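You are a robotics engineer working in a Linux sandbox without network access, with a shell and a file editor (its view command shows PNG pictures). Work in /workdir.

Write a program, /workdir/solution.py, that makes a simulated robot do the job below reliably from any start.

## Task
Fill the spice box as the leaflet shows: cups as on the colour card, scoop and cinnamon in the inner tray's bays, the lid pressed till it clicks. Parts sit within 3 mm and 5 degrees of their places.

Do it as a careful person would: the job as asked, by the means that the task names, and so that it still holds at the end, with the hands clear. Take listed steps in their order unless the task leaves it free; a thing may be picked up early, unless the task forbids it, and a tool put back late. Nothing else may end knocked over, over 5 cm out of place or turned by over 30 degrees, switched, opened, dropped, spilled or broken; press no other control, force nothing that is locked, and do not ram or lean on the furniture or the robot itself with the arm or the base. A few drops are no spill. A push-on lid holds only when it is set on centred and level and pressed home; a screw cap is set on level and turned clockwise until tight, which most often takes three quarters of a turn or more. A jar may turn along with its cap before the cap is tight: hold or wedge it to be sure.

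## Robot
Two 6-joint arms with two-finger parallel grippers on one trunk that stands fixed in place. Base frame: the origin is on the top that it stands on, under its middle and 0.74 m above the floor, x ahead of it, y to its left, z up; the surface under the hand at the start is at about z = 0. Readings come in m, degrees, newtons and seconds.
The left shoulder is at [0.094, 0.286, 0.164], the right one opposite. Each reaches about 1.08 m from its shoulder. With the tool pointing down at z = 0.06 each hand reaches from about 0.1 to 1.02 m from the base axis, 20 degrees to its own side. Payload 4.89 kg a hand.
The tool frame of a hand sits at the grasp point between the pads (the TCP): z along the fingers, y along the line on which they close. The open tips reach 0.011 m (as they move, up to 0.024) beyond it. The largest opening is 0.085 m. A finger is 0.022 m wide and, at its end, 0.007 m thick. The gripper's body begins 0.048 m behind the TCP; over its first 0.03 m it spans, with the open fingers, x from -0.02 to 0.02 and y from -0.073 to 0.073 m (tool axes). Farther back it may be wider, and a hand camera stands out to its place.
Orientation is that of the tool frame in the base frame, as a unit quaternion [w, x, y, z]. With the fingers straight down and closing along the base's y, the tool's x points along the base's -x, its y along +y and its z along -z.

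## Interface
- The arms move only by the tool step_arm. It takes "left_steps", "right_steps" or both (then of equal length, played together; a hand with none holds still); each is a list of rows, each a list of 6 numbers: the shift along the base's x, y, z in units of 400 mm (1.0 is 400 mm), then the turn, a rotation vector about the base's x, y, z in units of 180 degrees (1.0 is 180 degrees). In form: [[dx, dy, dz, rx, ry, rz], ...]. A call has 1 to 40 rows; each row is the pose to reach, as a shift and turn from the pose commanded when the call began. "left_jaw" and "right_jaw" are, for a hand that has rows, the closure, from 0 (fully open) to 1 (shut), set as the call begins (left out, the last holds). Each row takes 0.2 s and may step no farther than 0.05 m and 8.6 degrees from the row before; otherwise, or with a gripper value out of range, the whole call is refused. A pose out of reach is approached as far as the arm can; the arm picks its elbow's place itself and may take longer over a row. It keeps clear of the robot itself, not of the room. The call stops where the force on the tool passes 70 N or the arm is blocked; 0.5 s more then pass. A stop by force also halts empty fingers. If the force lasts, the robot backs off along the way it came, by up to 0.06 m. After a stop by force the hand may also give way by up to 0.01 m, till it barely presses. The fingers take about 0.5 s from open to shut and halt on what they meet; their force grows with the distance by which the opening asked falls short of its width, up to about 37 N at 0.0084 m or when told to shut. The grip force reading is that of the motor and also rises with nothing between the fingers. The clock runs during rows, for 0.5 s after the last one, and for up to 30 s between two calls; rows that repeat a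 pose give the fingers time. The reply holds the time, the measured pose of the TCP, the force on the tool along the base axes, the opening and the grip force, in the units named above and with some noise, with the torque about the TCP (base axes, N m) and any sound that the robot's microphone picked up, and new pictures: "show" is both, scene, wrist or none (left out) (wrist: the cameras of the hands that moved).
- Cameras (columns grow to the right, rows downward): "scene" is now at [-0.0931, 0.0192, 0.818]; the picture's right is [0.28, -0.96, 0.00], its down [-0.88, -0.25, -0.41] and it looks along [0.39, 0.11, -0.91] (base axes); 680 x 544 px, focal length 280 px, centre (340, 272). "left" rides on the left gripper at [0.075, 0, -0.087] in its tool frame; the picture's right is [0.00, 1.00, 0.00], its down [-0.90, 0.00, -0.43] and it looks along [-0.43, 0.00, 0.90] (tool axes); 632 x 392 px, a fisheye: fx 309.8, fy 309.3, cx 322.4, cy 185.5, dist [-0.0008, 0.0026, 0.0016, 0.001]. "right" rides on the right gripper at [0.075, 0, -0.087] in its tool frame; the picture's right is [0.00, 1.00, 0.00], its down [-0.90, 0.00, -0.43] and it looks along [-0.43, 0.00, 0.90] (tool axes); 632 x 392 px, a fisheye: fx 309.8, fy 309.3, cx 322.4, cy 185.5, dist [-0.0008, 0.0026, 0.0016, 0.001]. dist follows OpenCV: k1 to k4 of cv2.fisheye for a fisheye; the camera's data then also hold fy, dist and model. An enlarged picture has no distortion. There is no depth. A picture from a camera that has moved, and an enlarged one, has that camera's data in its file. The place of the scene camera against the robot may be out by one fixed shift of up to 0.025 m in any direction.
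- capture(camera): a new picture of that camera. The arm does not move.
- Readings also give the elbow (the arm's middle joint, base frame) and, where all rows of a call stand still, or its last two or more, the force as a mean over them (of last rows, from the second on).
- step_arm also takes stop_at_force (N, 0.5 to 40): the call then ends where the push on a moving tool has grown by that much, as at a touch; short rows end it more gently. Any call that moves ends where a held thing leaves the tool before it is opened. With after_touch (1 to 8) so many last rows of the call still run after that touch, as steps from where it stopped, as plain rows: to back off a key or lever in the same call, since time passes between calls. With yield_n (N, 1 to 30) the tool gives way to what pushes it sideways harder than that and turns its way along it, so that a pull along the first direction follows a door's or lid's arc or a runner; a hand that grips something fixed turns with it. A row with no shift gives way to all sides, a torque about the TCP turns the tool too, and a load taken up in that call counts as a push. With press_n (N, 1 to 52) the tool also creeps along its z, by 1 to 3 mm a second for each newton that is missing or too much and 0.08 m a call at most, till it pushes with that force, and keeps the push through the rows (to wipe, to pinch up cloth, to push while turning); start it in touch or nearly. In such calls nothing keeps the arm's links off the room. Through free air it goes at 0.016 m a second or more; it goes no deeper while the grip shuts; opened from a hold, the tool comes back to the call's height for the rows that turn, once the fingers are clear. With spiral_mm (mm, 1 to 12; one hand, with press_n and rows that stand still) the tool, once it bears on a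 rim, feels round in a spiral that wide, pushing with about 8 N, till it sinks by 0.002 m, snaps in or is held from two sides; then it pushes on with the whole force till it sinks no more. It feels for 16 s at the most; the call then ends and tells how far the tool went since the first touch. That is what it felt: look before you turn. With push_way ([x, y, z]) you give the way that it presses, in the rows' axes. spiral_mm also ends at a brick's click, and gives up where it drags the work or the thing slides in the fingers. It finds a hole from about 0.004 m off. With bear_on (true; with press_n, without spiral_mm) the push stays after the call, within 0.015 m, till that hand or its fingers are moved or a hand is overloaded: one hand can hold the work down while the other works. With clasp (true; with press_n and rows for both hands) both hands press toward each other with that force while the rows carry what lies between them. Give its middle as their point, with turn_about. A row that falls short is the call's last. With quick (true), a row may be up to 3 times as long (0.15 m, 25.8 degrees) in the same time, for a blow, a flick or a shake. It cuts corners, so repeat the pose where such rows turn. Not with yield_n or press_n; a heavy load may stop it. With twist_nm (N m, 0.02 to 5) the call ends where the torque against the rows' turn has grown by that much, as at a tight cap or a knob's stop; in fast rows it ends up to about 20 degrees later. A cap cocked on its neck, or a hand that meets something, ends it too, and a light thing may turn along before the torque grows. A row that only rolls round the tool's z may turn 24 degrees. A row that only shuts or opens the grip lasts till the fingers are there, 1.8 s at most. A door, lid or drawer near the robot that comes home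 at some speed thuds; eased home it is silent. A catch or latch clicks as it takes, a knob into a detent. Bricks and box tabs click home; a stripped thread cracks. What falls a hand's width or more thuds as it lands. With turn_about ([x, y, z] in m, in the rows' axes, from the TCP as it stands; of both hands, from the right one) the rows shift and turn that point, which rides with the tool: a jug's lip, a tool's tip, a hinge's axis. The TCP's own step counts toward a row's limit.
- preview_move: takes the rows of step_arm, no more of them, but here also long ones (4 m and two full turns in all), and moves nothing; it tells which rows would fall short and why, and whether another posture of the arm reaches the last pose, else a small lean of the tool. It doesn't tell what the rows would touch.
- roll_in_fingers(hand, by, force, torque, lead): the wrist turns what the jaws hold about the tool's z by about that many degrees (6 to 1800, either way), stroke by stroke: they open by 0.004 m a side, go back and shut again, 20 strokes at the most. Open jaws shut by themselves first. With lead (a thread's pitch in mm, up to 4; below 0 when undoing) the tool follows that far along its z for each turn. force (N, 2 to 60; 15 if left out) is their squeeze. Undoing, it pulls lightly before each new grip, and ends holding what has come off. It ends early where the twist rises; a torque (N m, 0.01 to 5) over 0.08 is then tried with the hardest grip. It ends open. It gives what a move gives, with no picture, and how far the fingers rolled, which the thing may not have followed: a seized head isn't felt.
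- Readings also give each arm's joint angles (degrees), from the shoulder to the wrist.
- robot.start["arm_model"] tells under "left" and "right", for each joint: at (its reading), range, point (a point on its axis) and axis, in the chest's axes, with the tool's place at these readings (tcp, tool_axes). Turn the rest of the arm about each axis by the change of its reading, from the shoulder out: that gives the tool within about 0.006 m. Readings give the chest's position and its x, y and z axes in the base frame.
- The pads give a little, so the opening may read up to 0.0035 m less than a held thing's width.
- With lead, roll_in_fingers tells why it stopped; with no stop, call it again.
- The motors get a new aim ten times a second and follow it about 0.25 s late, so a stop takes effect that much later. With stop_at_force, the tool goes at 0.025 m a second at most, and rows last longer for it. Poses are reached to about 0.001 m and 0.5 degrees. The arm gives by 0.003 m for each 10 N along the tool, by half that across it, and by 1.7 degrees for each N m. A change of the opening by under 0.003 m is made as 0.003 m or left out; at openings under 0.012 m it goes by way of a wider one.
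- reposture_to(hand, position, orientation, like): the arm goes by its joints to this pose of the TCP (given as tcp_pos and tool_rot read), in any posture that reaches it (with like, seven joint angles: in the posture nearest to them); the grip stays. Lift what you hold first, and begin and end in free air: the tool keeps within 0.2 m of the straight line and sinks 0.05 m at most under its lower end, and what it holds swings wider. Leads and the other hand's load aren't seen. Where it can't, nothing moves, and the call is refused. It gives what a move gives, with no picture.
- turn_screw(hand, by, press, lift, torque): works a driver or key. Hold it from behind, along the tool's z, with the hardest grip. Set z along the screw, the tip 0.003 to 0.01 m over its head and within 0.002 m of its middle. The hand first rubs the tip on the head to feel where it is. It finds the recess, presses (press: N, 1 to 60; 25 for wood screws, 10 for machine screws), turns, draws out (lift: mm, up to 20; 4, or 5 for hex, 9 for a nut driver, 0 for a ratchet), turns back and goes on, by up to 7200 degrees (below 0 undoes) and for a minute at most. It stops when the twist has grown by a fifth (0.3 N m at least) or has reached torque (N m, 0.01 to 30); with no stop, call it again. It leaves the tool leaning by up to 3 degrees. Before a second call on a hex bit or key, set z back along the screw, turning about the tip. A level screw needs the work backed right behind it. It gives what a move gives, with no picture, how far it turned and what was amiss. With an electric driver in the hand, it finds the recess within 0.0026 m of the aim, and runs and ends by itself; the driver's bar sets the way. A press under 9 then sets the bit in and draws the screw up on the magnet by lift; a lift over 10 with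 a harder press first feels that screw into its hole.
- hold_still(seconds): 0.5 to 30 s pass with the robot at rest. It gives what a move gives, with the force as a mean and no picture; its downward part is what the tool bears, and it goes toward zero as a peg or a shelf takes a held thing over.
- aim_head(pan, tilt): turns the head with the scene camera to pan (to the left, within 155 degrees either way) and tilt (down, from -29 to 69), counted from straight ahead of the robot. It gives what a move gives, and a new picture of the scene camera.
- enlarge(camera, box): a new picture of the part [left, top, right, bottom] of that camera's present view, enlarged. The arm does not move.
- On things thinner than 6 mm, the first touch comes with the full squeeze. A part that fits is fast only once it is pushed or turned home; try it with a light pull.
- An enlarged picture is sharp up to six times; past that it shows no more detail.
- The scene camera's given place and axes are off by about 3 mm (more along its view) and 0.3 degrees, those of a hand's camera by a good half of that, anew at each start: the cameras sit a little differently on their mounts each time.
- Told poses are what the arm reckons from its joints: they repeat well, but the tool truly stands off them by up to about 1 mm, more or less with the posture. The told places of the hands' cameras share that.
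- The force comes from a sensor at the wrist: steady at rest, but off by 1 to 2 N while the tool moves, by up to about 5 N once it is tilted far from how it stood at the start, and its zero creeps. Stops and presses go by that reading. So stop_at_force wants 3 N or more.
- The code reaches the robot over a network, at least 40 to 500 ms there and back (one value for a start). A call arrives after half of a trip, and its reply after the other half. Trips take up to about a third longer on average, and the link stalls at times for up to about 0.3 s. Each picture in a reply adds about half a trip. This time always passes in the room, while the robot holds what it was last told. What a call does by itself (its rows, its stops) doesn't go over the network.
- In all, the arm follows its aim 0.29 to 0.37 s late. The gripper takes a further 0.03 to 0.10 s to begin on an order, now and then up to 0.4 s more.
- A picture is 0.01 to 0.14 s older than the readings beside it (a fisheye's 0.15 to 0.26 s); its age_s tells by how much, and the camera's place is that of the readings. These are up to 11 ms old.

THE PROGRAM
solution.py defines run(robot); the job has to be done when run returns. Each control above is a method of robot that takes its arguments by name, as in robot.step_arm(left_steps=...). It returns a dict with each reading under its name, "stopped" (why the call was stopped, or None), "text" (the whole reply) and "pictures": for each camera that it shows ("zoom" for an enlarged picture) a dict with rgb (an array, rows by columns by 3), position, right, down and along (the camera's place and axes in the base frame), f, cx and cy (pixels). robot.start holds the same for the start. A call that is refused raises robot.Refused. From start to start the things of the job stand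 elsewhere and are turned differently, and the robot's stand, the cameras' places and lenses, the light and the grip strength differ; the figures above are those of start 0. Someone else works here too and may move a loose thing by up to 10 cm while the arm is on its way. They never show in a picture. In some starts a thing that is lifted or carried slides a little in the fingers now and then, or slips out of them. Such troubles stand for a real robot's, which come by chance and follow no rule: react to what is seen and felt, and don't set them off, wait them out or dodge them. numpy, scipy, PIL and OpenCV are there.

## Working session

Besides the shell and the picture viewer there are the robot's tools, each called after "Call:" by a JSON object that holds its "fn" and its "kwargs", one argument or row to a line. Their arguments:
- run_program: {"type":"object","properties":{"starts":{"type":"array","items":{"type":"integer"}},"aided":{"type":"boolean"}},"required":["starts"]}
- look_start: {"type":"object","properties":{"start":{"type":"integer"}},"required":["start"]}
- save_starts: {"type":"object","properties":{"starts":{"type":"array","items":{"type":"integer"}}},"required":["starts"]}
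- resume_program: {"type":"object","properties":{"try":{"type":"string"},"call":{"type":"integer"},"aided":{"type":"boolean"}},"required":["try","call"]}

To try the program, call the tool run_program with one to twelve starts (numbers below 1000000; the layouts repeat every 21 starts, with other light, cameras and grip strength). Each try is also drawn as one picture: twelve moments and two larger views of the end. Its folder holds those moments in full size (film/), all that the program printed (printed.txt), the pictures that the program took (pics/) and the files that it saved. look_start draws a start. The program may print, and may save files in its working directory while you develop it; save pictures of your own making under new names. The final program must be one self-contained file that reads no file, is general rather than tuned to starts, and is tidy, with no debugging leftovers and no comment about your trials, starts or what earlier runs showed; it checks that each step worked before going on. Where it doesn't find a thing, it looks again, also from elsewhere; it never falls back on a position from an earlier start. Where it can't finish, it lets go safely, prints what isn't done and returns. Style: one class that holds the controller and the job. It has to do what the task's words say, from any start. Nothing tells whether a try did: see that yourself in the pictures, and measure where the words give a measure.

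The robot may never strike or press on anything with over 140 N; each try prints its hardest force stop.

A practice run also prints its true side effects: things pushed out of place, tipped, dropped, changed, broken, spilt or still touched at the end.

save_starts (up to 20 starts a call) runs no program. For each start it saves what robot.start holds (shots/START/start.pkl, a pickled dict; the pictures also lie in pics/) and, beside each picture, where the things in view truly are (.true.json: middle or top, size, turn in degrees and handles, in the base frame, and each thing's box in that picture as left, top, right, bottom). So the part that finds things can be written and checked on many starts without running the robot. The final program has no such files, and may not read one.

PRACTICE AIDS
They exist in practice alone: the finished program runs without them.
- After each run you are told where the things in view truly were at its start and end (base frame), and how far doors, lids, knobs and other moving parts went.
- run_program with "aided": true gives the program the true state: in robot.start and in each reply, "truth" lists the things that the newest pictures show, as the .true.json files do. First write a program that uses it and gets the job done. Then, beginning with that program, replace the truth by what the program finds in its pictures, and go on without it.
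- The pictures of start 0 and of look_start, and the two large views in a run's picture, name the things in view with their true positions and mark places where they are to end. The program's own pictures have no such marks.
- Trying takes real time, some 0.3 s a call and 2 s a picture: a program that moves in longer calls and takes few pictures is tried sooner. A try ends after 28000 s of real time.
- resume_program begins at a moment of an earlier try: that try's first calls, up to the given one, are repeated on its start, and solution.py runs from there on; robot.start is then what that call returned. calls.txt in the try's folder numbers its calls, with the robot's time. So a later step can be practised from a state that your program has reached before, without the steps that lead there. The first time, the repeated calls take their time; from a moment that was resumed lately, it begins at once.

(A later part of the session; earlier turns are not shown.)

Call:
{"fn": "run_program", "kwargs": {
  "starts": [0,1,2,3,8,12],
  "aided": true
}}

```text
start 0: the program ran to its end; ended at 470 s after 354 calls; force stops 0; side effects: none; picture: runs/017_start0/film.png
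truly, at the start (base frame, m): spice box middle [0.273, 0.119, 0.037], turned -95.0 degrees; salt cup middle [0.455, 0.379, 0.019], turned 13.0 degrees; turmeric cup middle [0.439, 0.511, 0.019], turned 155.0 degrees; chilli cup middle [0.466, 0.179, 0.019], turned -10.0 degrees; cardamom cup middle [0.294, 0.419, 0.019], turned -36.0 degrees; mustard seed cup middle [0.466, 0.278, 0.019], turned 59.0 degrees; coriander cup middle [0.251, 0.31, 0.019], turned -68.0 degrees; cumin cup middle [0.111, 0.28, 0.019], turned 176.0 degrees; inner tray middle [0.175, -0.142, 0.014], turned 11.0 degrees; spice scoop middle [0.479, -0.249, 0.007], turned 157.0 degrees; cinnamon bundle middle [0.424, -0.153, 0.009], turned -165.0 degrees; spice box lid middle [0.473, 0.01, 0.02], turned -90.0 degrees; colour card middle [0.682, -0.035, 0.124], turned -90.0 degrees; spice box leaflet middle [0.662, 0.347, 0.133], turned -89.0 degrees
truly, at the end (base frame, m): spice box middle [0.273, 0.116, 0.037], turned -94.0 degrees; salt cup middle [0.274, 0.116, 0.023], turned 15.0 degrees; turmeric cup middle [0.212, 0.113, 0.023], turned 154.0 degrees; chilli cup middle [0.244, 0.063, 0.023], turned -86.0 degrees; cardamom cup middle [0.303, 0.064, 0.023], turned 23.0 degrees; mustard seed cup middle [0.466, 0.278, 0.019], turned 59.0 degrees; coriander cup middle [0.251, 0.31, 0.019], turned -68.0 degrees; cumin cup middle [0.111, 0.28, 0.019], turned 176.0 degrees; inner tray middle [0.175, -0.142, 0.014], turned 11.0 degrees; spice scoop middle [0.479, -0.249, 0.007], turned 157.0 degrees; cinnamon bundle middle [0.424, -0.153, 0.009], turned -165.0 degrees; spice box lid middle [0.473, 0.01, 0.02], turned -90.0 degrees
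 -15 0]
 339  448.8   fit #101 pick turmeric [0.2120 0.1128 0.0040 -0 0] q 0.44 d(0.4 -0.1 -0.0 -0.0 0.0 -0.0) err(0.0 -0.2 -0.0) col 3.0
 339  448.8   picked False w 0.008 dz 25.2
 339  448.8 LOCATE turmeric
 344  454.2   fit #103 find turmeric [0.2114 0.1129 0.0041 -0 -0] q 0.83 d(0.2 0.3 0.1 0.0 0.0 0.0) err(-0.6 -0.1 0.1) col 1.2
 346  454.2 PICK turmeric left w 0.03 [0.2114 0.1129 0.0538 -15 0]
 348  458.1   fit #104 pick turmeric [0.2122 0.1128 0.0039 0 0] q 0.43 d(0.8 -0.1 -0.1 0.0 0.0 -0.0) err(0.2 -0.2 -0.1) col 3.4
 348  458.1   picked False w 0.0087 dz 24.5
 348  458.1 LOCATE turmeric
 353  462.8   fit #106 find turmeric [0.2117 0.1128 0.0042 -0 -0] q 0.82 d(0.2 -0.0 0.2 0.0 0.0 0.0) err(-0.3 -0.2 0.2) col 1.2
Stopped: the turmeric will not go to its place. Not done: turmeric, cumin, coriander, mustard, tray, cinnamon, scoop, lid.
END tries {'cardamom': 4, 'chilli': 5, 'turmeric': 10, 'cumin': 0, 'coriander': 0, 'mustard': 0, 'tray': 0, 'cinnamon': 0, 'scoop': 0, 'lid': 0}
.........................................................................................................................................................................................................................................................................................................................................................................................................................................................................................................................................................................................................................................................................................................................................................................................................................................................................................................................................................................................................................................................................................................................................................................................................................................................................................................................................................................................................................................................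...................................................................................................

start 1: the program ran to its end; ended at 382 s after 292 calls; force stops 0; side effects: none; picture: runs/017_start1/film.png
truly, at the start (base frame, m): spice box middle [0.146, 0.198, 0.037], turned -31.0 degrees; salt cup middle [0.359, 0.276, 0.019], turned 93.0 degrees; turmeric cup middle [0.345, 0.111, 0.019], turned 1.0 degrees; chilli cup middle [0.463, 0.123, 0.019], turned -93.0 degrees; cardamom cup middle [0.188, 0.574, 0.019], turned -144.0 degrees; mustard seed cup middle [0.244, 0.386, 0.019], turned -146.0 degrees; coriander cup middle [0.417, 0.411, 0.019], turned 98.0 degrees; cumin cup middle [0.402, 0.545, 0.019], turned 5.0 degrees; inner tray middle [0.216, -0.086, 0.014], turned 53.0 degrees; spice scoop middle [0.447, -0.227, 0.007], turned -93.0 degrees; cinnamon bundle middle [0.24, -0.274, 0.009], turned -57.0 degrees; spice box lid middle [0.458, -0.038, 0.02], turned -90.0 degrees; spice box leaflet middle [0.639, 0.289, 0.133], turned -88.0 degrees; colour card middle [0.677, -0.161, 0.124], turned -90.0 degrees
truly, at the end (base frame, m): spice box middle [0.145, 0.196, 0.037], turned -31.0 degrees; salt cup middle [0.145, 0.195, 0.023], turned -87.0 degrees; turmeric cup middle [0.085, 0.195, 0.023], turned 1.0 degrees; chilli cup middle [0.117, 0.145, 0.023], turned -154.0 degrees; cardamom cup middle [0.175, 0.143, 0.023], turned -161.0 degrees; mustard seed cup middle [0.244, 0.386, 0.019], turned -146.0 degrees; coriander cup middle [0.417, 0.411, 0.019], turned 98.0 degrees; cumin cup middle [0.402, 0.545, 0.019], turned 5.0 degrees; inner tray middle [0.216, -0.086, 0.014], turned 53.0 degrees; spice scoop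 middle [0.447, -0.227, 0.007], turned -93.0 degrees; cinnamon bundle middle [0.24, -0.274, 0.009], turned -57.0 degrees; spice box lid middle [0.458, -0.038, 0.02], turned -90.0 degrees; colour card middle [0.677, -0.161, 0.124], turned -90.0 degrees
0 0.3 0.0 0.0 0.0) err(1.1 0.5 0.1) col 3.0
 282  361.2   fit #84 place box [0.1457 0.1967 0.0001 -0 0] q 0.77 d(0.7 0.6 0.1 0.0 0.0 0.0) err(0.7 0.7 0.1) col 1.2
 285  366.6   STOP stopped in row 6 (right hand): the force on the tool changed by as much as  [0.0874, 0.1966, 0.054] [0.5, -0.3, 0.7] 0.0305
 285  368.7   let go [0.0874 0.1966 0.0540 150 -1] F [0.5, -0.3, 0.7] w 0.0305
 291  375.9   fit #86 inspect box [0.1452 0.1964 0.0000 -0 -0] q 1.00 d(-0.5 -0.3 0.0 -0.0 -0.0 -0.0) err(0.2 0.4 0.0) col 1.0
 291  375.9   fit #86 inspect turmeric [0.0847 0.1957 0.0039 -0 0] q 0.77 d(-1.6 -0.7 -0.1 0.0 0.0 -0.0) err(-0.3 0.7 -0.1) col 1.6
 291  375.9   inspect salt(-0.7 -0.2) card(0.3 -0.9) chil(0.7 0.6) turm(-1.6 -0.7)
Stopped: no hand can get at the turmeric. Not done: turmeric, cumin, coriander, mustard, tray, cinnamon, scoop, lid.
END tries {'salt': 3, 'cardamom': 2, 'chilli': 3, 'turmeric': 3, 'cumin': 0, 'coriander': 0, 'mustard': 0, 'tray': 0, 'cinnamon': 0, 'scoop': 0, 'lid': 0}
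............................................................................................................................................................................................................................................................................................................................................................................................................................................................................................................................................................................................................................................................................................................................................................................................................................................................................................................................................................................................................................................................................................................................................................................................................................................................................................................................................................................................................................................................................................................................................................

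start 2: the program ran to its end; ended at 807 s after 649 calls; force stops 0; side effects: none; picture: runs/017_start2/film.png
truly, at the start (base frame, m): spice box middle [0.206, 0.13, 0.037], turned 168.0 degrees; salt cup middle [0.39, 0.125, 0.019], turned -56.0 degrees; turmeric cup middle [0.292, 0.566, 0.019], turned -151.0 degrees; chilli cup middle [0.439, 0.248, 0.019], turned 149.0 degrees; cardamom cup middle [0.388, 0.457, 0.019], turned 83.0 degrees; mustard seed cup middle [0.31, 0.362, 0.019], turned 167.0 degrees; coriander cup middle [0.21, 0.349, 0.019], turned -106.0 degrees; cumin cup middle [0.216, 0.464, 0.019], turned 110.0 degrees; inner tray middle [0.176, -0.117, 0.014], turned 85.0 degrees; spice scoop middle [0.238, -0.351, 0.007], turned -44.0 degrees; cinnamon bundle middle [0.398, -0.24, 0.009], turned -16.0 degrees; spice box lid middle [0.456, -0.043, 0.02], turned -92.0 degrees; colour card middle [0.682, -0.085, 0.124], turned -90.0 degrees; spice box leaflet middle [0.64, 0.294, 0.133], turned -87.0 degrees
truly, at the end (base frame, m): spice box middle [0.207, 0.128, 0.037], turned 168.0 degrees; salt cup middle [0.208, 0.128, 0.023], turned -57.0 degrees; turmeric cup middle [0.149, 0.127, 0.023], turned 149.0 degrees; chilli cup middle [0.177, 0.077, 0.023], turned 119.0 degrees; cardamom cup middle [0.237, 0.076, 0.023], turned 50.0 degrees; mustard seed cup middle [0.267, 0.129, 0.023], turned 123.0 degrees; coriander cup middle [0.235, 0.18, 0.023], turned -47.0 degrees; cumin cup middle [0.177, 0.178, 0.023], turned 110.0 degrees; inner tray middle [0.209, 0.127, 0.056], turned 90.0 degrees; spice scoop middle [0.167, 0.126, 0.052], turned -87.0 degrees; cinnamon bundle middle [0.251, 0.126, 0.054], turned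 90.0 degrees; spice box lid middle [0.207, 0.128, 0.082], turned -92.0 degrees
.0447 45 0]
 626  770.4   fit #175 pick lid [0.4567 -0.0436 -0.0002 0 -0] q 1.00 d(-2.7 -0.3 -0.2 0.0 -0.0 0.0) err(0.7 -0.6 -0.2) col 1.1
 630  776.1   fit #176 pick lid [0.4577 -0.0444 -0.0003 0 -0] q 0.98 d(1.0 -0.8 -0.3 -0.0 -0.0 0.0) err(0.7 -0.4 -0.3) col 0.9
 630  776.1   picked True w 0.0277 dz 0.2
 630  776.1   to [0.2080 0.1264 0.1077 45 0] 
 633  781.2   fit #177 check_load lid [0.2075 0.1261 0.0901 1 0] q 0.87 d(0.1 -0.3 -0.2 0.4 -0.0 -0.0) err(0.5 -0.9 0.1) col 1.2
 636  786.1   let go [0.2072 0.1272 0.1079 45 -0] F [0.4, -0.7, -0.9] w 0.0277
 642  791.1   inspect lid(0.3 -0.2)
 645  794.6   STOP stopped in row 5 (right hand): the force on the tool changed by as much as  [0.2083, 0.126, 0.1271] [0.0, -0.2, 1.5] 0.0
 647  798.9   HEARD snap
 648  803.1   SHORT [0.2080 0.1265 0.1700 75 -0] [0.2079 0.1263 0.1548 75 -0]
The spice box is filled and its lid has clicked shut.
END tries {'salt': 5, 'cardamom': 6, 'turmeric': 2, 'cumin': 5, 'coriander': 8, 'mustard': 3, 'lid': 2}
.........................................................................................................................................................................................................................................................................................................................................................................................................................................................................................................................................................................................................................................................................................................................................................................................................................................................................................................................................................................................................................................................................................................................................................................................................................................................................................................................................................................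...................................................................................................................................................................................

start 3: the program ran to its end; ended at 284 s after 191 calls; force stops 0; side effects: none; picture: runs/017_start3/film.png
truly, at the start (base frame, m): spice box middle [0.286, 0.109, 0.037], turned -88.0 degrees; salt cup middle [0.372, 0.453, 0.019], turned 177.0 degrees; turmeric cup middle [0.218, 0.413, 0.019], turned 118.0 degrees; chilli cup middle [0.478, 0.461, 0.019], turned 154.0 degrees; cardamom cup middle [0.475, 0.188, 0.019], turned 65.0 degrees; mustard seed cup middle [0.442, 0.327, 0.019], turned -73.0 degrees; coriander cup middle [0.242, 0.309, 0.019], turned 54.0 degrees; cumin cup middle [0.126, 0.27, 0.019], turned -46.0 degrees; inner tray middle [0.167, -0.106, 0.014], turned -85.0 degrees; spice scoop middle [0.093, -0.267, 0.007], turned 4.0 degrees; cinnamon bundle middle [0.374, -0.291, 0.009], turned -83.0 degrees; spice box lid middle [0.455, -0.119, 0.02], turned -91.0 degrees; colour card middle [0.682, -0.085, 0.124], turned -90.0 degrees; spice box leaflet middle [0.649, 0.342, 0.133], turned -92.0 degrees
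truly, at the end (base frame, m): spice box middle [0.285, 0.109, 0.037], turned -90.0 degrees; salt cup middle [0.286, 0.109, 0.023], turned 176.0 degrees; turmeric cup middle [0.227, 0.106, 0.023], turned 57.0 degrees; chilli cup middle [0.255, 0.058, 0.023], turned 152.0 degrees; cardamom cup middle [0.313, 0.056, 0.023], turned 63.0 degrees; mustard seed cup middle [0.442, 0.327, 0.019], turned -73.0 degrees; coriander cup middle [0.242, 0.309, 0.019], turned 54.0 degrees; cumin cup middle [0.126, 0.27, 0.019], turned -46.0 degrees; inner tray middle [0.167, -0.106, 0.014], turned -85.0 degrees; spice scoop middle [0.093, -0.267, 0.007], turned 4.0 degrees; cinnamon bundle middle [0.374, -0.291, 0.009], turned -83.0 degrees; spice box lid middle [0.455, -0.119, 0.02], turned -91.0 degrees
y as much as w [0.226, 0.1089, 0.0545] [0.2, 0.7, 0.7] 0.0304
 183  269.0   let go [0.2260 0.1089 0.0545 -30 -0] F [0.2, 0.7, 0.7] w 0.0304
 190  276.3   fit #57 inspect box [0.2841 0.1099 0.0001 -0 0] q 1.00 d(0.8 -0.5 0.1 0.0 0.0 0.0) err(-0.9 0.9 0.1) col 0.8
 190  276.3   fit #57 inspect cardamom [0.3124 0.0570 0.0043 -0 -0] q 0.88 d(-0.9 -0.6 0.3 -0.0 -0.0 -0.0) err(-0.6 1.0 0.3) col 0.6
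 190  276.3   fit #57 inspect chilli [0.2542 0.0587 0.0045 -0 0] q 0.95 d(-0.9 0.4 0.5 -0.0 0.0 -0.0) err(-0.8 0.7 0.5) col 0.7
 190  276.3   fit #57 inspect turmeric [0.2264 0.1067 0.0040 -60 0] q 0.83 d(1.2 -3.2 -0.0 -0.0 0.0 -0.0) err(-0.6 0.7 -0.0) col 0.9
 190  276.3   inspect salt(1.4 -0.5) card(-1.2 -1.8) chil(-0.5 -0.1) turm(1.2 -3.2)
Stopped: no hand can get at the cardamom. Not done: cardamom, turmeric, cumin, coriander, mustard, tray, cinnamon, scoop, lid.
END tries {'cardamom': 2, 'turmeric': 3, 'cumin': 0, 'coriander': 0, 'mustard': 0, 'tray': 0, 'cinnamon': 0, 'scoop': 0, 'lid': 0}
............................................................................................................................................................................................................................................................................................................................................................................................................................................................................................................................................................................................................................................................................................................................................................................................................................................................................................................................................................................................................................................................................................................................................................................................................................................................................................................................................................................................................................................................................................................................................................

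start 8: the program ran to its end; ended at 255 s after 166 calls; force stops 0; side effects: none; picture: runs/017_start8/film.png
truly, at the start (base frame, m): spice box middle [0.204, 0.045, 0.037], turned 84.0 degrees; salt cup middle [0.276, 0.202, 0.019], turned 176.0 degrees; turmeric cup middle [0.416, 0.473, 0.019], turned 67.0 degrees; chilli cup middle [0.332, 0.348, 0.019], turned -125.0 degrees; cardamom cup middle [0.197, 0.374, 0.019], turned 39.0 degrees; mustard seed cup middle [0.45, 0.143, 0.019], turned 154.0 degrees; coriander cup middle [0.111, 0.215, 0.019], turned 50.0 degrees; cumin cup middle [0.456, 0.302, 0.019], turned 17.0 degrees; inner tray middle [0.201, -0.209, 0.014], turned -13.0 degrees; spice scoop middle [0.185, -0.391, 0.007], turned 49.0 degrees; cinnamon bundle middle [0.471, -0.331, 0.009], turned 61.0 degrees; spice box lid middle [0.446, -0.113, 0.02], turned -91.0 degrees; colour card middle [0.682, -0.085, 0.124], turned -90.0 degrees; spice box leaflet middle [0.64, 0.291, 0.133], turned -86.0 degrees
truly, at the end (base frame, m): spice box middle [0.204, 0.044, 0.037], turned 84.0 degrees; salt cup middle [0.205, 0.043, 0.023], turned 176.0 degrees; turmeric cup middle [0.416, 0.473, 0.019], turned 67.0 degrees; chilli cup middle [0.176, -0.009, 0.023], turned -94.0 degrees; cardamom cup middle [0.233, -0.009, 0.023], turned 85.0 degrees; mustard seed cup middle [0.45, 0.143, 0.019], turned 154.0 degrees; coriander cup middle [0.111, 0.215, 0.019], turned 50.0 degrees; cumin cup middle [0.456, 0.302, 0.019], turned 17.0 degrees; inner tray middle [0.201, -0.209, 0.014], turned -13.0 degrees; spice scoop middle [0.185, -0.391, 0.007], turned 49.0 degrees; cinnamon bundle middle [0.471, -0.331, 0.009], turned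 61.0 degrees; spice box lid middle [0.446, -0.113, 0.02], turned -91.0 degrees
   picked True w 0.0308 dz 0.3
 153  223.1   to [0.1745 -0.0075 0.0538 30 0] 
 156  229.8   fit #47 check_load chilli [0.1736 -0.0079 0.0901 29 -0] q 0.88 d(-0.8 0.1 0.3 0.1 -0.0 0.0) err(-0.4 -1.9 0.1) col 2.6
 156  229.8   fit #47 place box [0.2032 0.0434 0.0008 0 0] q 1.00 d(-0.8 -0.2 0.8 0.0 0.0 0.0) err(-0.8 -1.6 0.8) col 0.8
 159  238.1   let go [0.1745 -0.0073 0.0541 30 0] F [0.6, 0.0, 2.8] w 0.0304
 165  246.4   fit #49 inspect box [0.2039 0.0427 0.0002 0 -0] q 1.00 d(0.7 -0.7 0.2 0.0 -0.0 0.0) err(-0.1 -1.3 0.2) col 0.5
 165  246.4   fit #49 inspect chilli [0.1753 -0.0104 0.0044 30 0] q 0.88 d(0.9 -1.9 0.4 -0.0 0.0 -0.0) err(-0.7 -1.4 0.4) col 0.7
 165  246.4   inspect salt(0.4 -1.1) card(-0.7 -1.6) chil(0.9 -1.9)
Stopped: no hand can get at the cardamom. Not done: cardamom, chilli, turmeric, cumin, coriander, mustard, tray, cinnamon, scoop, lid.
END tries {'cardamom': 4, 'turmeric': 0, 'cumin': 0, 'coriander': 0, 'mustard': 0, 'tray': 0, 'cinnamon': 0, 'scoop': 0, 'lid': 0}
.........................................................................................................................................................................................................................................................................................................................................................................................................................................................................................................................................................................................................................................................................................................................................................................................................................................................................................................................................................................................................................................................................................................................................................................................................................................................................................................................................................................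...................................................................................................................................................................................

start 12: the program ran to its end; ended at 250 s after 179 calls; force stops 0; side effects: none; picture: runs/017_start12/film.png
truly, at the start (base frame, m): spice box middle [0.292, 0.077, 0.037], turned -88.0 degrees; salt cup middle [0.484, 0.256, 0.019], turned 39.0 degrees; turmeric cup middle [0.377, 0.347, 0.019], turned 79.0 degrees; chilli cup middle [0.391, 0.229, 0.019], turned -100.0 degrees; cardamom cup middle [0.478, 0.486, 0.019], turned 0.0 degrees; mustard seed cup middle [0.236, 0.551, 0.019], turned 13.0 degrees; coriander cup middle [0.287, 0.412, 0.019], turned 110.0 degrees; cumin cup middle [0.077, 0.14, 0.019], turned 8.0 degrees; inner tray middle [0.161, -0.127, 0.014], turned -2.0 degrees; spice scoop middle [0.306, -0.224, 0.007], turned -137.0 degrees; cinnamon bundle middle [0.21, -0.279, 0.009], turned -41.0 degrees; spice box lid middle [0.473, -0.04, 0.02], turned -90.0 degrees; colour card middle [0.682, -0.085, 0.124], turned -90.0 degrees; spice box leaflet middle [0.662, 0.311, 0.133], turned -88.0 degrees
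truly, at the end (base frame, m): spice box middle [0.291, 0.077, 0.037], turned -88.0 degrees; salt cup middle [0.291, 0.076, 0.023], turned 38.0 degrees; turmeric cup middle [0.231, 0.076, 0.023], turned 79.0 degrees; chilli cup middle [0.262, 0.025, 0.023], turned -174.0 degrees; cardamom cup middle [0.32, 0.024, 0.023], turned -31.0 degrees; mustard seed cup middle [0.236, 0.551, 0.019], turned 13.0 degrees; coriander cup middle [0.287, 0.412, 0.019], turned 110.0 degrees; cumin cup middle [0.077, 0.14, 0.019], turned 8.0 degrees; inner tray middle [0.161, -0.127, 0.014], turned -2.0 degrees; spice scoop middle [0.306, -0.224, 0.007], turned -137.0 degrees; cinnamon bundle middle [0.21, -0.279, 0.009], turned -41.0 degrees; spice box lid middle [0.473, -0.04, 0.02], turned -90.0 degrees
8 0 0] q 0.96 d(0.2 0.3 0.2 -0.0 -0.0 0.0) err(-0.4 1.0 0.8) col 3.4
 169  228.9   fit #57 place box [0.2908 0.0778 0.0007 -0 -0] q 1.00 d(0.2 0.4 0.7 -0.0 -0.0 0.0) err(-0.2 0.8 0.7) col 0.9
 172  234.5   STOP stopped in row 6 (left hand): the force on the tool changed by as much as w [0.2322, 0.0767, 0.0559] [-0.3, 0.3, 0.0] 0.0304
 172  236.4   let go [0.2322 0.0767 0.0559 -30 0] F [-0.3, 0.3, 0.0] w 0.0304
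 178  242.4   fit #59 inspect box [0.2910 0.0772 0.0001 -0 -0] q 1.00 d(0.2 -0.6 0.1 0.0 -0.0 0.0) err(0.0 0.2 0.1) col 1.1
 178  242.4   fit #59 inspect turmeric [0.2305 0.0762 0.0041 -0 0] q 0.83 d(-1.5 -1.0 0.1 -0.0 0.0 -0.0) err(-0.5 0.2 0.1) col 1.5
 178  242.4   inspect salt(0.0 -0.8) card(-0.8 -1.1) chil(0.5 -0.3) turm(-1.5 -1.0)
Stopped: no hand can get at the turmeric. Not done: turmeric, cumin, coriander, mustard, tray, cinnamon, scoop, lid.
END tries {'chilli': 3, 'turmeric': 2, 'cumin': 0, 'coriander': 0, 'mustard': 0, 'tray': 0, 'cinnamon': 0, 'scoop': 0, 'lid': 0}
............................................................................................................................................................................................................................................................................................................................................................................................................................................................................................................................................................................................................................................................................................................................................................................................................................................................................................................................................................................................................................................................................................................................................................................................................................................................................................................................................................................................................................................................................................................................................................
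```

```bash
cd /workdir; grep -h calib runs/017_start*/printed.txt; grep -h JUMP runs/017_start*/printed.txt | head; sed -n '/PICK salt/,$p' runs/017_start3/printed.txt | cut -c1-170 | head -90
```

```text
  57   65.4 calib left [0.5 1.3 0.1] [-0.04  0.02 -0.02] err(-0.4 0.1 0.0)
  57   61.3 calib left [-1.1  1.3  2.5] [-0.04 -0.03 -0.01] err(-0.1 -0.3 0.0)
 250  317.5 calib right [ 2.2 -0.9 -2.4] [0.02 0.07 0.01] err(-0.8 0.2 0.0)
  55   63.5 calib left [ 1.2  0.9 -0.4] [-0.03  0.04 -0.01] err(-0.6 0.9 0.0)
  54   53.6 calib left [ 2.6  1.1 -0.8] [-0.03  0.08 -0.02] err(0.8 -1.5 0.0)
 203  231.6 calib right [ 3.   0.6 -1.5] [-0.02  0.09 -0.  ] err(0.6 -1.1 0.0)
  72   93.2 calib left [ 2.5 -0.3 -3.1] [0.01 0.07 0.  ] err(-0.1 0.3 0.0)
  56   62.1 calib left [ 0.2 -1.7  3.1] [0.06 0.01 0.02] err(-0.3 -1.3 0.0)
 120  129.6   JUMP cardamom cup [0.388, 0.457, 0.019] 83.0 -> [0.338, 0.454, 0.019] 81.0 tilt 0
 213  242.0   JUMP salt cup [0.207, 0.129, 0.023] -57.0 -> [0.203, 0.136, 0.023] -55.0 tilt 0
  74   93.2 PICK salt left w 0.03 [0.3681 0.4494 0.0498 -0 0]
  76   97.8   fit #30 pick salt [0.3699 0.4537 0.0000 -0 -0] q 0.91 d(1.9 4.3 0.0 -0.0 -0.0 -0.0) err(-2.1 0.7 0.0) col 0.6
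  80  103.8   fit #31 pick salt [0.3696 0.4539 0.0003 -0 -0] q 0.94 d(-0.3 0.2 0.3 0.0 -0.0 -0.0) err(-2.4 0.9 0.3) col 1.6
  80  103.8   picked True w 0.0299 dz 0.5
  80  103.8   to [0.2849 0.1107 0.0538 -0 0] 
  83  110.0   fit #32 check_load salt [0.2859 0.1090 0.0897 -0 -0] q 0.88 d(0.2 0.1 0.2 -0.0 -0.0 -0.0) err(-2.1 1.0 0.7) col 1.3
  83  110.0   fit #32 place box [0.2859 0.1091 0.0005 -0 0] q 1.00 d(0.1 -0.2 0.5 -0.0 0.0 -0.0) err(-0.1 0.1 0.5) col 1.0
  86  118.0   let go [0.2866 0.1086 0.0542 0 0] F [0.2, 0.1, 3.0] w 0.0304
  93  126.3   fit #34 inspect salt [0.2873 0.1088 0.0037 -0 0] q 0.83 d(1.5 -0.4 -0.3 0.0 0.0 0.0) err(-0.7 0.8 -0.3) col 1.0
  93  126.3   inspect salt(1.5 -0.4)
  95  126.3 PICK cardamom left w 0.03 [0.4750 0.1877 0.0498 -30 0]
  97  130.1   fit #35 pick cardamom [0.4734 0.1896 0.0003 0 0] q 1.00 d(-1.7 1.9 0.3 0.0 0.0 -0.0) err(-1.6 1.6 0.3) col 0.8
 101  136.3   fit #36 pick cardamom [0.4726 0.1896 0.0005 0 -0] q 0.96 d(-0.8 -0.0 0.5 0.0 -0.0 -0.0) err(-1.4 0.6 0.5) col 1.4
 101  136.3   picked True w 0.0299 dz -0.2
 101  136.3   to [0.3153 0.0581 0.0538 -30 0] 
 104  141.4   fit #37 check_load cardamom [0.3157 0.0587 0.0903 0 -0] q 0.88 d(-0.0 0.4 0.5 0.0 -0.0 -0.0) err(-1.3 0.7 1.3) col 1.4
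 104  141.4   fit #37 place box [0.2856 0.1095 0.0007 -0 -0] q 0.88 d(-0.2 0.3 0.7 -0.0 -0.0 0.0) err(-0.4 0.5 0.7) col 0.9
 107  147.3   STOP stopped in row 5 (left hand): the force on the tool changed by as much as w [0.3155, 0.0569, 0.0554] [-0.1, 0.7, 0.4] 0.0299
 107  149.0   let go [0.3155 0.0569 0.0554 -30 -0] F [-0.1, 0.7, 0.4] w 0.0299
 113  155.1   fit #39 inspect cardamom [0.3150 0.0568 0.0044 -0 -0] q 0.84 d(-0.4 -1.3 0.4 -0.0 -0.0 -0.0) err(-1.0 0.8 0.4) col 0.6
 113  155.1   inspect salt(1.5 -0.4) card(-0.4 -1.3)
 115  155.1 PICK chilli left w 0.03 [0.4771 0.4575 0.0498 30 0]
 117  159.9   fit #40 pick chilli [0.4762 0.4606 0.0003 0 0] q 1.00 d(-0.9 3.1 0.3 -0.0 0.0 0.0) err(-1.8 -0.4 0.3) col 1.0
 121  165.8   fit #41 pick chilli [0.4753 0.4613 0.0003 0 -0] q 0.98 d(-0.9 0.7 0.3 0.0 -0.0 0.0) err(-0.7 0.3 0.3) col 2.3
 121  165.8   picked True w 0.0304 dz 0.4
 121  165.8   to [0.2564 0.0581 0.0538 30 0] 
 124  172.7   fit #42 check_load chilli [0.2565 0.0580 0.0899 0 -0] q 0.79 d(0.2 0.1 0.3 -0.0 -0.0 0.0) err(-1.5 1.0 -0.1) col 2.5
 124  172.7   fit #42 place box [0.2853 0.1090 0.0009 -0 0] q 1.00 d(-0.6 -0.3 0.9 0.0 0.0 0.0) err(-0.7 -0.0 0.9) col 0.8
 127  178.6   STOP stopped in row 6 (left hand): the force on the tool changed by as much as w [0.2561, 0.0579, 0.0546] [-0.5, 0.5, -0.6] 0.0304
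 127  180.7   let go [0.2561 0.0579 0.0546 30 -0] F [-0.5, 0.5, -0.6] w 0.0304
 133  188.3   fit #44 inspect box [0.2859 0.1091 0.0000 -0 0] q 1.00 d(0.6 0.2 0.0 -0.0 0.0 -0.0) err(-0.1 0.1 0.0) col 0.7
 133  188.3   fit #44 inspect chilli [0.2567 0.0575 0.0043 -0 0] q 0.90 d(0.3 -0.5 0.3 -0.0 0.0 -0.0) err(-0.3 0.5 0.3) col 0.7
 133  188.3   inspect salt(1.4 -0.4) card(-0.4 -1.2) chil(0.3 -0.5)
 135  188.3 PICK turmeric left w 0.054 [0.2221 0.4126 0.0328 0 20]
 137  192.9   fit #45 pick turmeric [0.2176 0.4132 -0.0001 0 0] q 0.98 d(-1.7 0.6 -0.1 0.0 0.0 0.0) err(-0.4 0.2 -0.1) col 0.7
 141  199.4   fit #46 pick turmeric [0.2173 0.4143 -0.0000 0 -0] q 0.98 d(-0.4 1.1 -0.0 -0.0 -0.0 -0.0) err(-0.7 0.3 -0.0) col 1.0
 141  199.4   picked True w 0.0552 dz -0.4
 141  199.4   to [0.3228 0.4000 0.0328 0 20] spot
 144  203.5   fit #47 check_load turmeric [0.3198 0.3995 0.0895 -0 0] q 0.97 d(-0.0 -0.3 0.1 -0.0 -0.0 0.0) err(-1.2 0.5 0.5) col 0.9
 147  209.7   STOP stopped in row 6 (left hand): the force on the tool changed by as much as w [0.3232, 0.3997, 0.0325] [0.9, 1.7, -0.1] 0.0552
 147  211.8   let go [0.3232 0.3997 0.0325 0 20] F [0.9, 1.7, -0.1] w 0.0552
 151  215.9 PICK turmeric left w 0.03 [0.3200 0.4000 0.0498 -30 0]
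 153  218.9   fit #48 pick turmeric [0.3191 0.4010 0.0000 0 -0] q 0.97 d(-0.9 1.0 0.0 -0.0 -0.0 -0.0) err(-1.9 1.0 0.0) col 1.5
 157  225.2   fit #49 pick turmeric [0.3176 0.4027 0.0005 0 -0] q 0.92 d(-1.5 1.6 0.5 0.0 -0.0 -0.0) err(-1.4 1.7 0.5) col 3.1
 157  225.2   picked True w 0.0308 dz 0.1
 157  225.2   to [0.2269 0.1091 0.0538 -30 0] 
 160  231.0   fit #50 check_load turmeric [0.2267 0.1087 0.0902 0 0] q 0.88 d(0.2 0.2 0.3 0.1 -0.0 0.0) err(-1.3 1.7 0.2) col 3.1
 160  231.0   fit #50 place box [0.2855 0.1096 0.0007 -0 -0] q 1.00 d(-0.4 0.5 0.7 -0.0 -0.0 0.0) err(-0.5 0.6 0.7) col 0.8
 163  239.0   let go [0.2277 0.1082 0.0545 -30 0] F [0.8, 0.1, 2.2] w 0.0304
 169  245.0   fit #52 inspect box [0.2857 0.1091 0.0001 -0 -0] q 1.00 d(0.2 -0.5 0.1 -0.0 -0.0 0.0) err(-0.3 0.1 0.1) col 0.8
 169  245.0   fit #52 inspect turmeric [0.2263 0.1063 0.0039 0 0] q 0.81 d(-0.4 -2.8 -0.1 -0.0 0.0 0.0) err(-0.7 0.3 -0.1) col 1.1
 169  245.0   inspect salt(1.4 -0.4) card(-0.3 -1.2) chil(0.4 -0.5) turm(-0.4 -2.8)
 171  245.0 PICK turmeric left w 0.03 [0.2263 0.1063 0.0538 30 0]
 173  249.9   fit #53 pick turmeric [0.2252 0.1059 0.0039 0 -0] q 0.60 d(-1.0 -0.4 -0.1 0.0 -0.0 -0.0) err(-1.8 -0.1 -0.1) col 2.1
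 177  256.1   fit #54 pick turmeric [0.2239 0.1076 0.0042 0 -0] q 0.52 d(-1.4 1.7 0.2 0.0 -0.0 0.0) err(-2.1 -0.4 0.2) col 5.2
 177  256.1   picked True w 0.0304 dz -0.2
 177  256.1   to [0.2267 0.1091 0.0538 -30 0] 
 180  261.2   fit #55 check_load turmeric [0.2242 0.1070 0.0898 -60 -0] q 0.85 d(-2.5 -1.2 0.5 0.6 -0.0 0.0) err(-2.8 2.0 1.8 TILT 2) col 3.1
 180  261.2   fit #55 place box [0.2834 0.1104 0.0006 -0 -0] q 1.00 d(-2.3 1.3 0.6 -0.0 -0.0 0.0) err(-1.6 1.4 0.6) col 0.8
 183  267.1   STOP stopped in row 5 (left hand): the force on the tool changed by as much as w [0.226, 0.1089, 0.0545] [0.2, 0.7, 0.7] 0.0304
 183  269.0   let go [0.2260 0.1089 0.0545 -30 -0] F [0.2, 0.7, 0.7] w 0.0304
 190  276.3   fit #57 inspect box [0.2841 0.1099 0.0001 -0 0] q 1.00 d(0.8 -0.5 0.1 0.0 0.0 0.0) err(-0.9 0.9 0.1) col 0.8
 190  276.3   fit #57 inspect cardamom [0.3124 0.0570 0.0043 -0 -0] q 0.88 d(-0.9 -0.6 0.3 -0.0 -0.0 -0.0) err(-0.6 1.0 0.3) col 0.6
 190  276.3   fit #57 inspect chilli [0.2542 0.0587 0.0045 -0 0] q 0.95 d(-0.9 0.4 0.5 -0.0 0.0 -0.0) err(-0.8 0.7 0.5) col 0.7
 190  276.3   fit #57 inspect turmeric [0.2264 0.1067 0.0040 -60 0] q 0.83 d(1.2 -3.2 -0.0 -0.0 0.0 -0.0) err(-0.6 0.7 -0.0) col 0.9
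 190  276.3   inspect salt(1.4 -0.5) card(-1.2 -1.8) chil(-0.5 -0.1) turm(1.2 -3.2)
Stopped: no hand can get at the cardamom. Not done: cardamom, turmeric, cumin, coriander, mustard, tray, cinnamon, scoop, lid.
END tries {'cardamom': 2, 'turmeric': 3, 'cumin': 0, 'coriander': 0, 'mustard': 0, 'tray': 0, 'cinnamon': 0, 'scoop': 0, 'lid': 0}
..........................................................................................................................................................................
```

```bash
cd /workdir; sed -n 158,165p runs/017_start3/calls.txt | cut -c1-250; ls runs/017_start3/film; grep -n "JUMP salt" -B12 -A6 runs/017_start2/printed.txt | cut -c1-160
```

```text
158 227.0 s step_arm
159 231.0 s step_arm
160 231.2 s capture
161 232.6 s step_arm
162 236.9 s step_arm
163 239.0 s step_arm
164 240.8 s step_arm
165 242.9 s step_arm
00_0s.png
01_21s.png
02_43s.png
03_62s.png
04_79s.png
05_100s.png
06_118s.png
07_142s.png
08_173s.png
09_203s.png
10_245s.png
11_284s.png
93- 187  212.3   fit #61 inspect salt [0.2082 0.1276 0.0034 -0 -0] q 0.66 d(0.1 0.0 -0.6 0.0 -0.0 -0.0) err(1.2 -1.4 -0.6) col 0.3
94- 187  212.3   fit #61 inspect cardamom [0.2377 0.0762 0.0043 -15 -0] q 0.74 d(1.1 -1.1 0.3 0.0 -0.0 -0.0) err(0.7 -0.8 0.3) col 0.6
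95- 187  212.3   inspect salt(1.1 -0.8) card(1.1 -1.1)
96- 188  212.3   preview left hand would fall short: row 6, 7, 8 (row 6: joint 6 at its end (1 is at the shoulder); short by 0.002 m and 25.0 degrees; no c
97- 189  212.3   preview left hand would fall short: row 6, 7, 8, 9 (row 6: the arm would meet the robot's body; short by 0.002 m and 41.0 degrees; no clea
98- 195  222.5   preview right hand would fall short: row 6, 7 (row 6: joint 6 at its end (1 is at the shoulder); short by 0.004 m and 75.0 degrees; anothe
99- 203  231.6 calib right [ 3.   0.6 -1.5] [-0.02  0.09 -0.  ] err(0.6 -1.1 0.0)
100- 205  231.6 PICK cardamom right w 0.054 [0.2356 0.0797 0.0370 120 30]
101- 207  234.7   fit #68 pick cardamom [0.2373 0.0770 0.0045 -15 0] q 0.73 d(0.1 0.3 0.5 0.0 0.0 0.0) err(0.3 -0.0 0.5) col 1.8
102- 211  240.6   fit #69 pick cardamom [0.2372 0.0770 0.0041 -15 0] q 0.92 d(-0.0 0.1 0.1 -0.0 0.0 -0.0) err(0.2 0.0 0.1) col 2.7
103- 211  240.6   picked True w 0.0549 dz -0.3
104- 211  240.6   to [0.2779 0.0036 0.0330 120 30] spot
105: 213  242.0   JUMP salt cup [0.207, 0.129, 0.023] -57.0 -> [0.203, 0.136, 0.023] -55.0 tilt 0
106- 214  244.8   fit #70 check_load cardamom [0.2809 0.0004 0.0901 -14 0] q 0.95 d(0.4 -0.2 0.3 0.0 0.0 -0.0) err(0.9 -0.6 0.1) col 2.2
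107- 217  252.0   let go [0.2778 0.0035 0.0327 120 30] F [0.7, -1.1, 2.5] w 0.0549
108- 221  256.0 PICK cardamom right w 0.03 [0.2800 0.0000 0.0498 105 0]
109- 223  258.5   fit #71 pick cardamom [0.2804 -0.0012 0.0001 -15 0] q 1.00 d(0.4 -1.2 0.1 -0.0 0.0 -0.0) err(1.4 -2.2 0.1) col 1.1
110- 227  264.4   fit #72 pick cardamom [0.2811 -0.0023 0.0008 -15 0] q 1.00 d(0.7 -1.1 0.8 0.0 0.0 0.0) err(1.1 -2.3 0.8) col 1.9
111- 227  264.4   picked True w 0.0308 dz 0.0
```

```bash
cd /workdir; python dev/show.py 017_start0 pics/a.png 2 104r 104; python dev/show.py 017_start3 pics/b.png 2 54 55;  python - <<'E'
import cv2,numpy as np
a=cv2.imread('/workdir/pics/a.png'); b=cv2.imread('/workdir/pics/b.png')
f=lambda im,x:cv2.resize(im[130:330,x+200:x+440],None,fx=2.6,fy=2.6,interpolation=cv2.INTER_CUBIC)
cv2.imwrite('/workdir/pics/a.png',np.vstack([np.hstack([f(a,0),f(a,632)]),np.hstack([f(b,0),f(b,632)])]))
E
```

```text
(no output)
```

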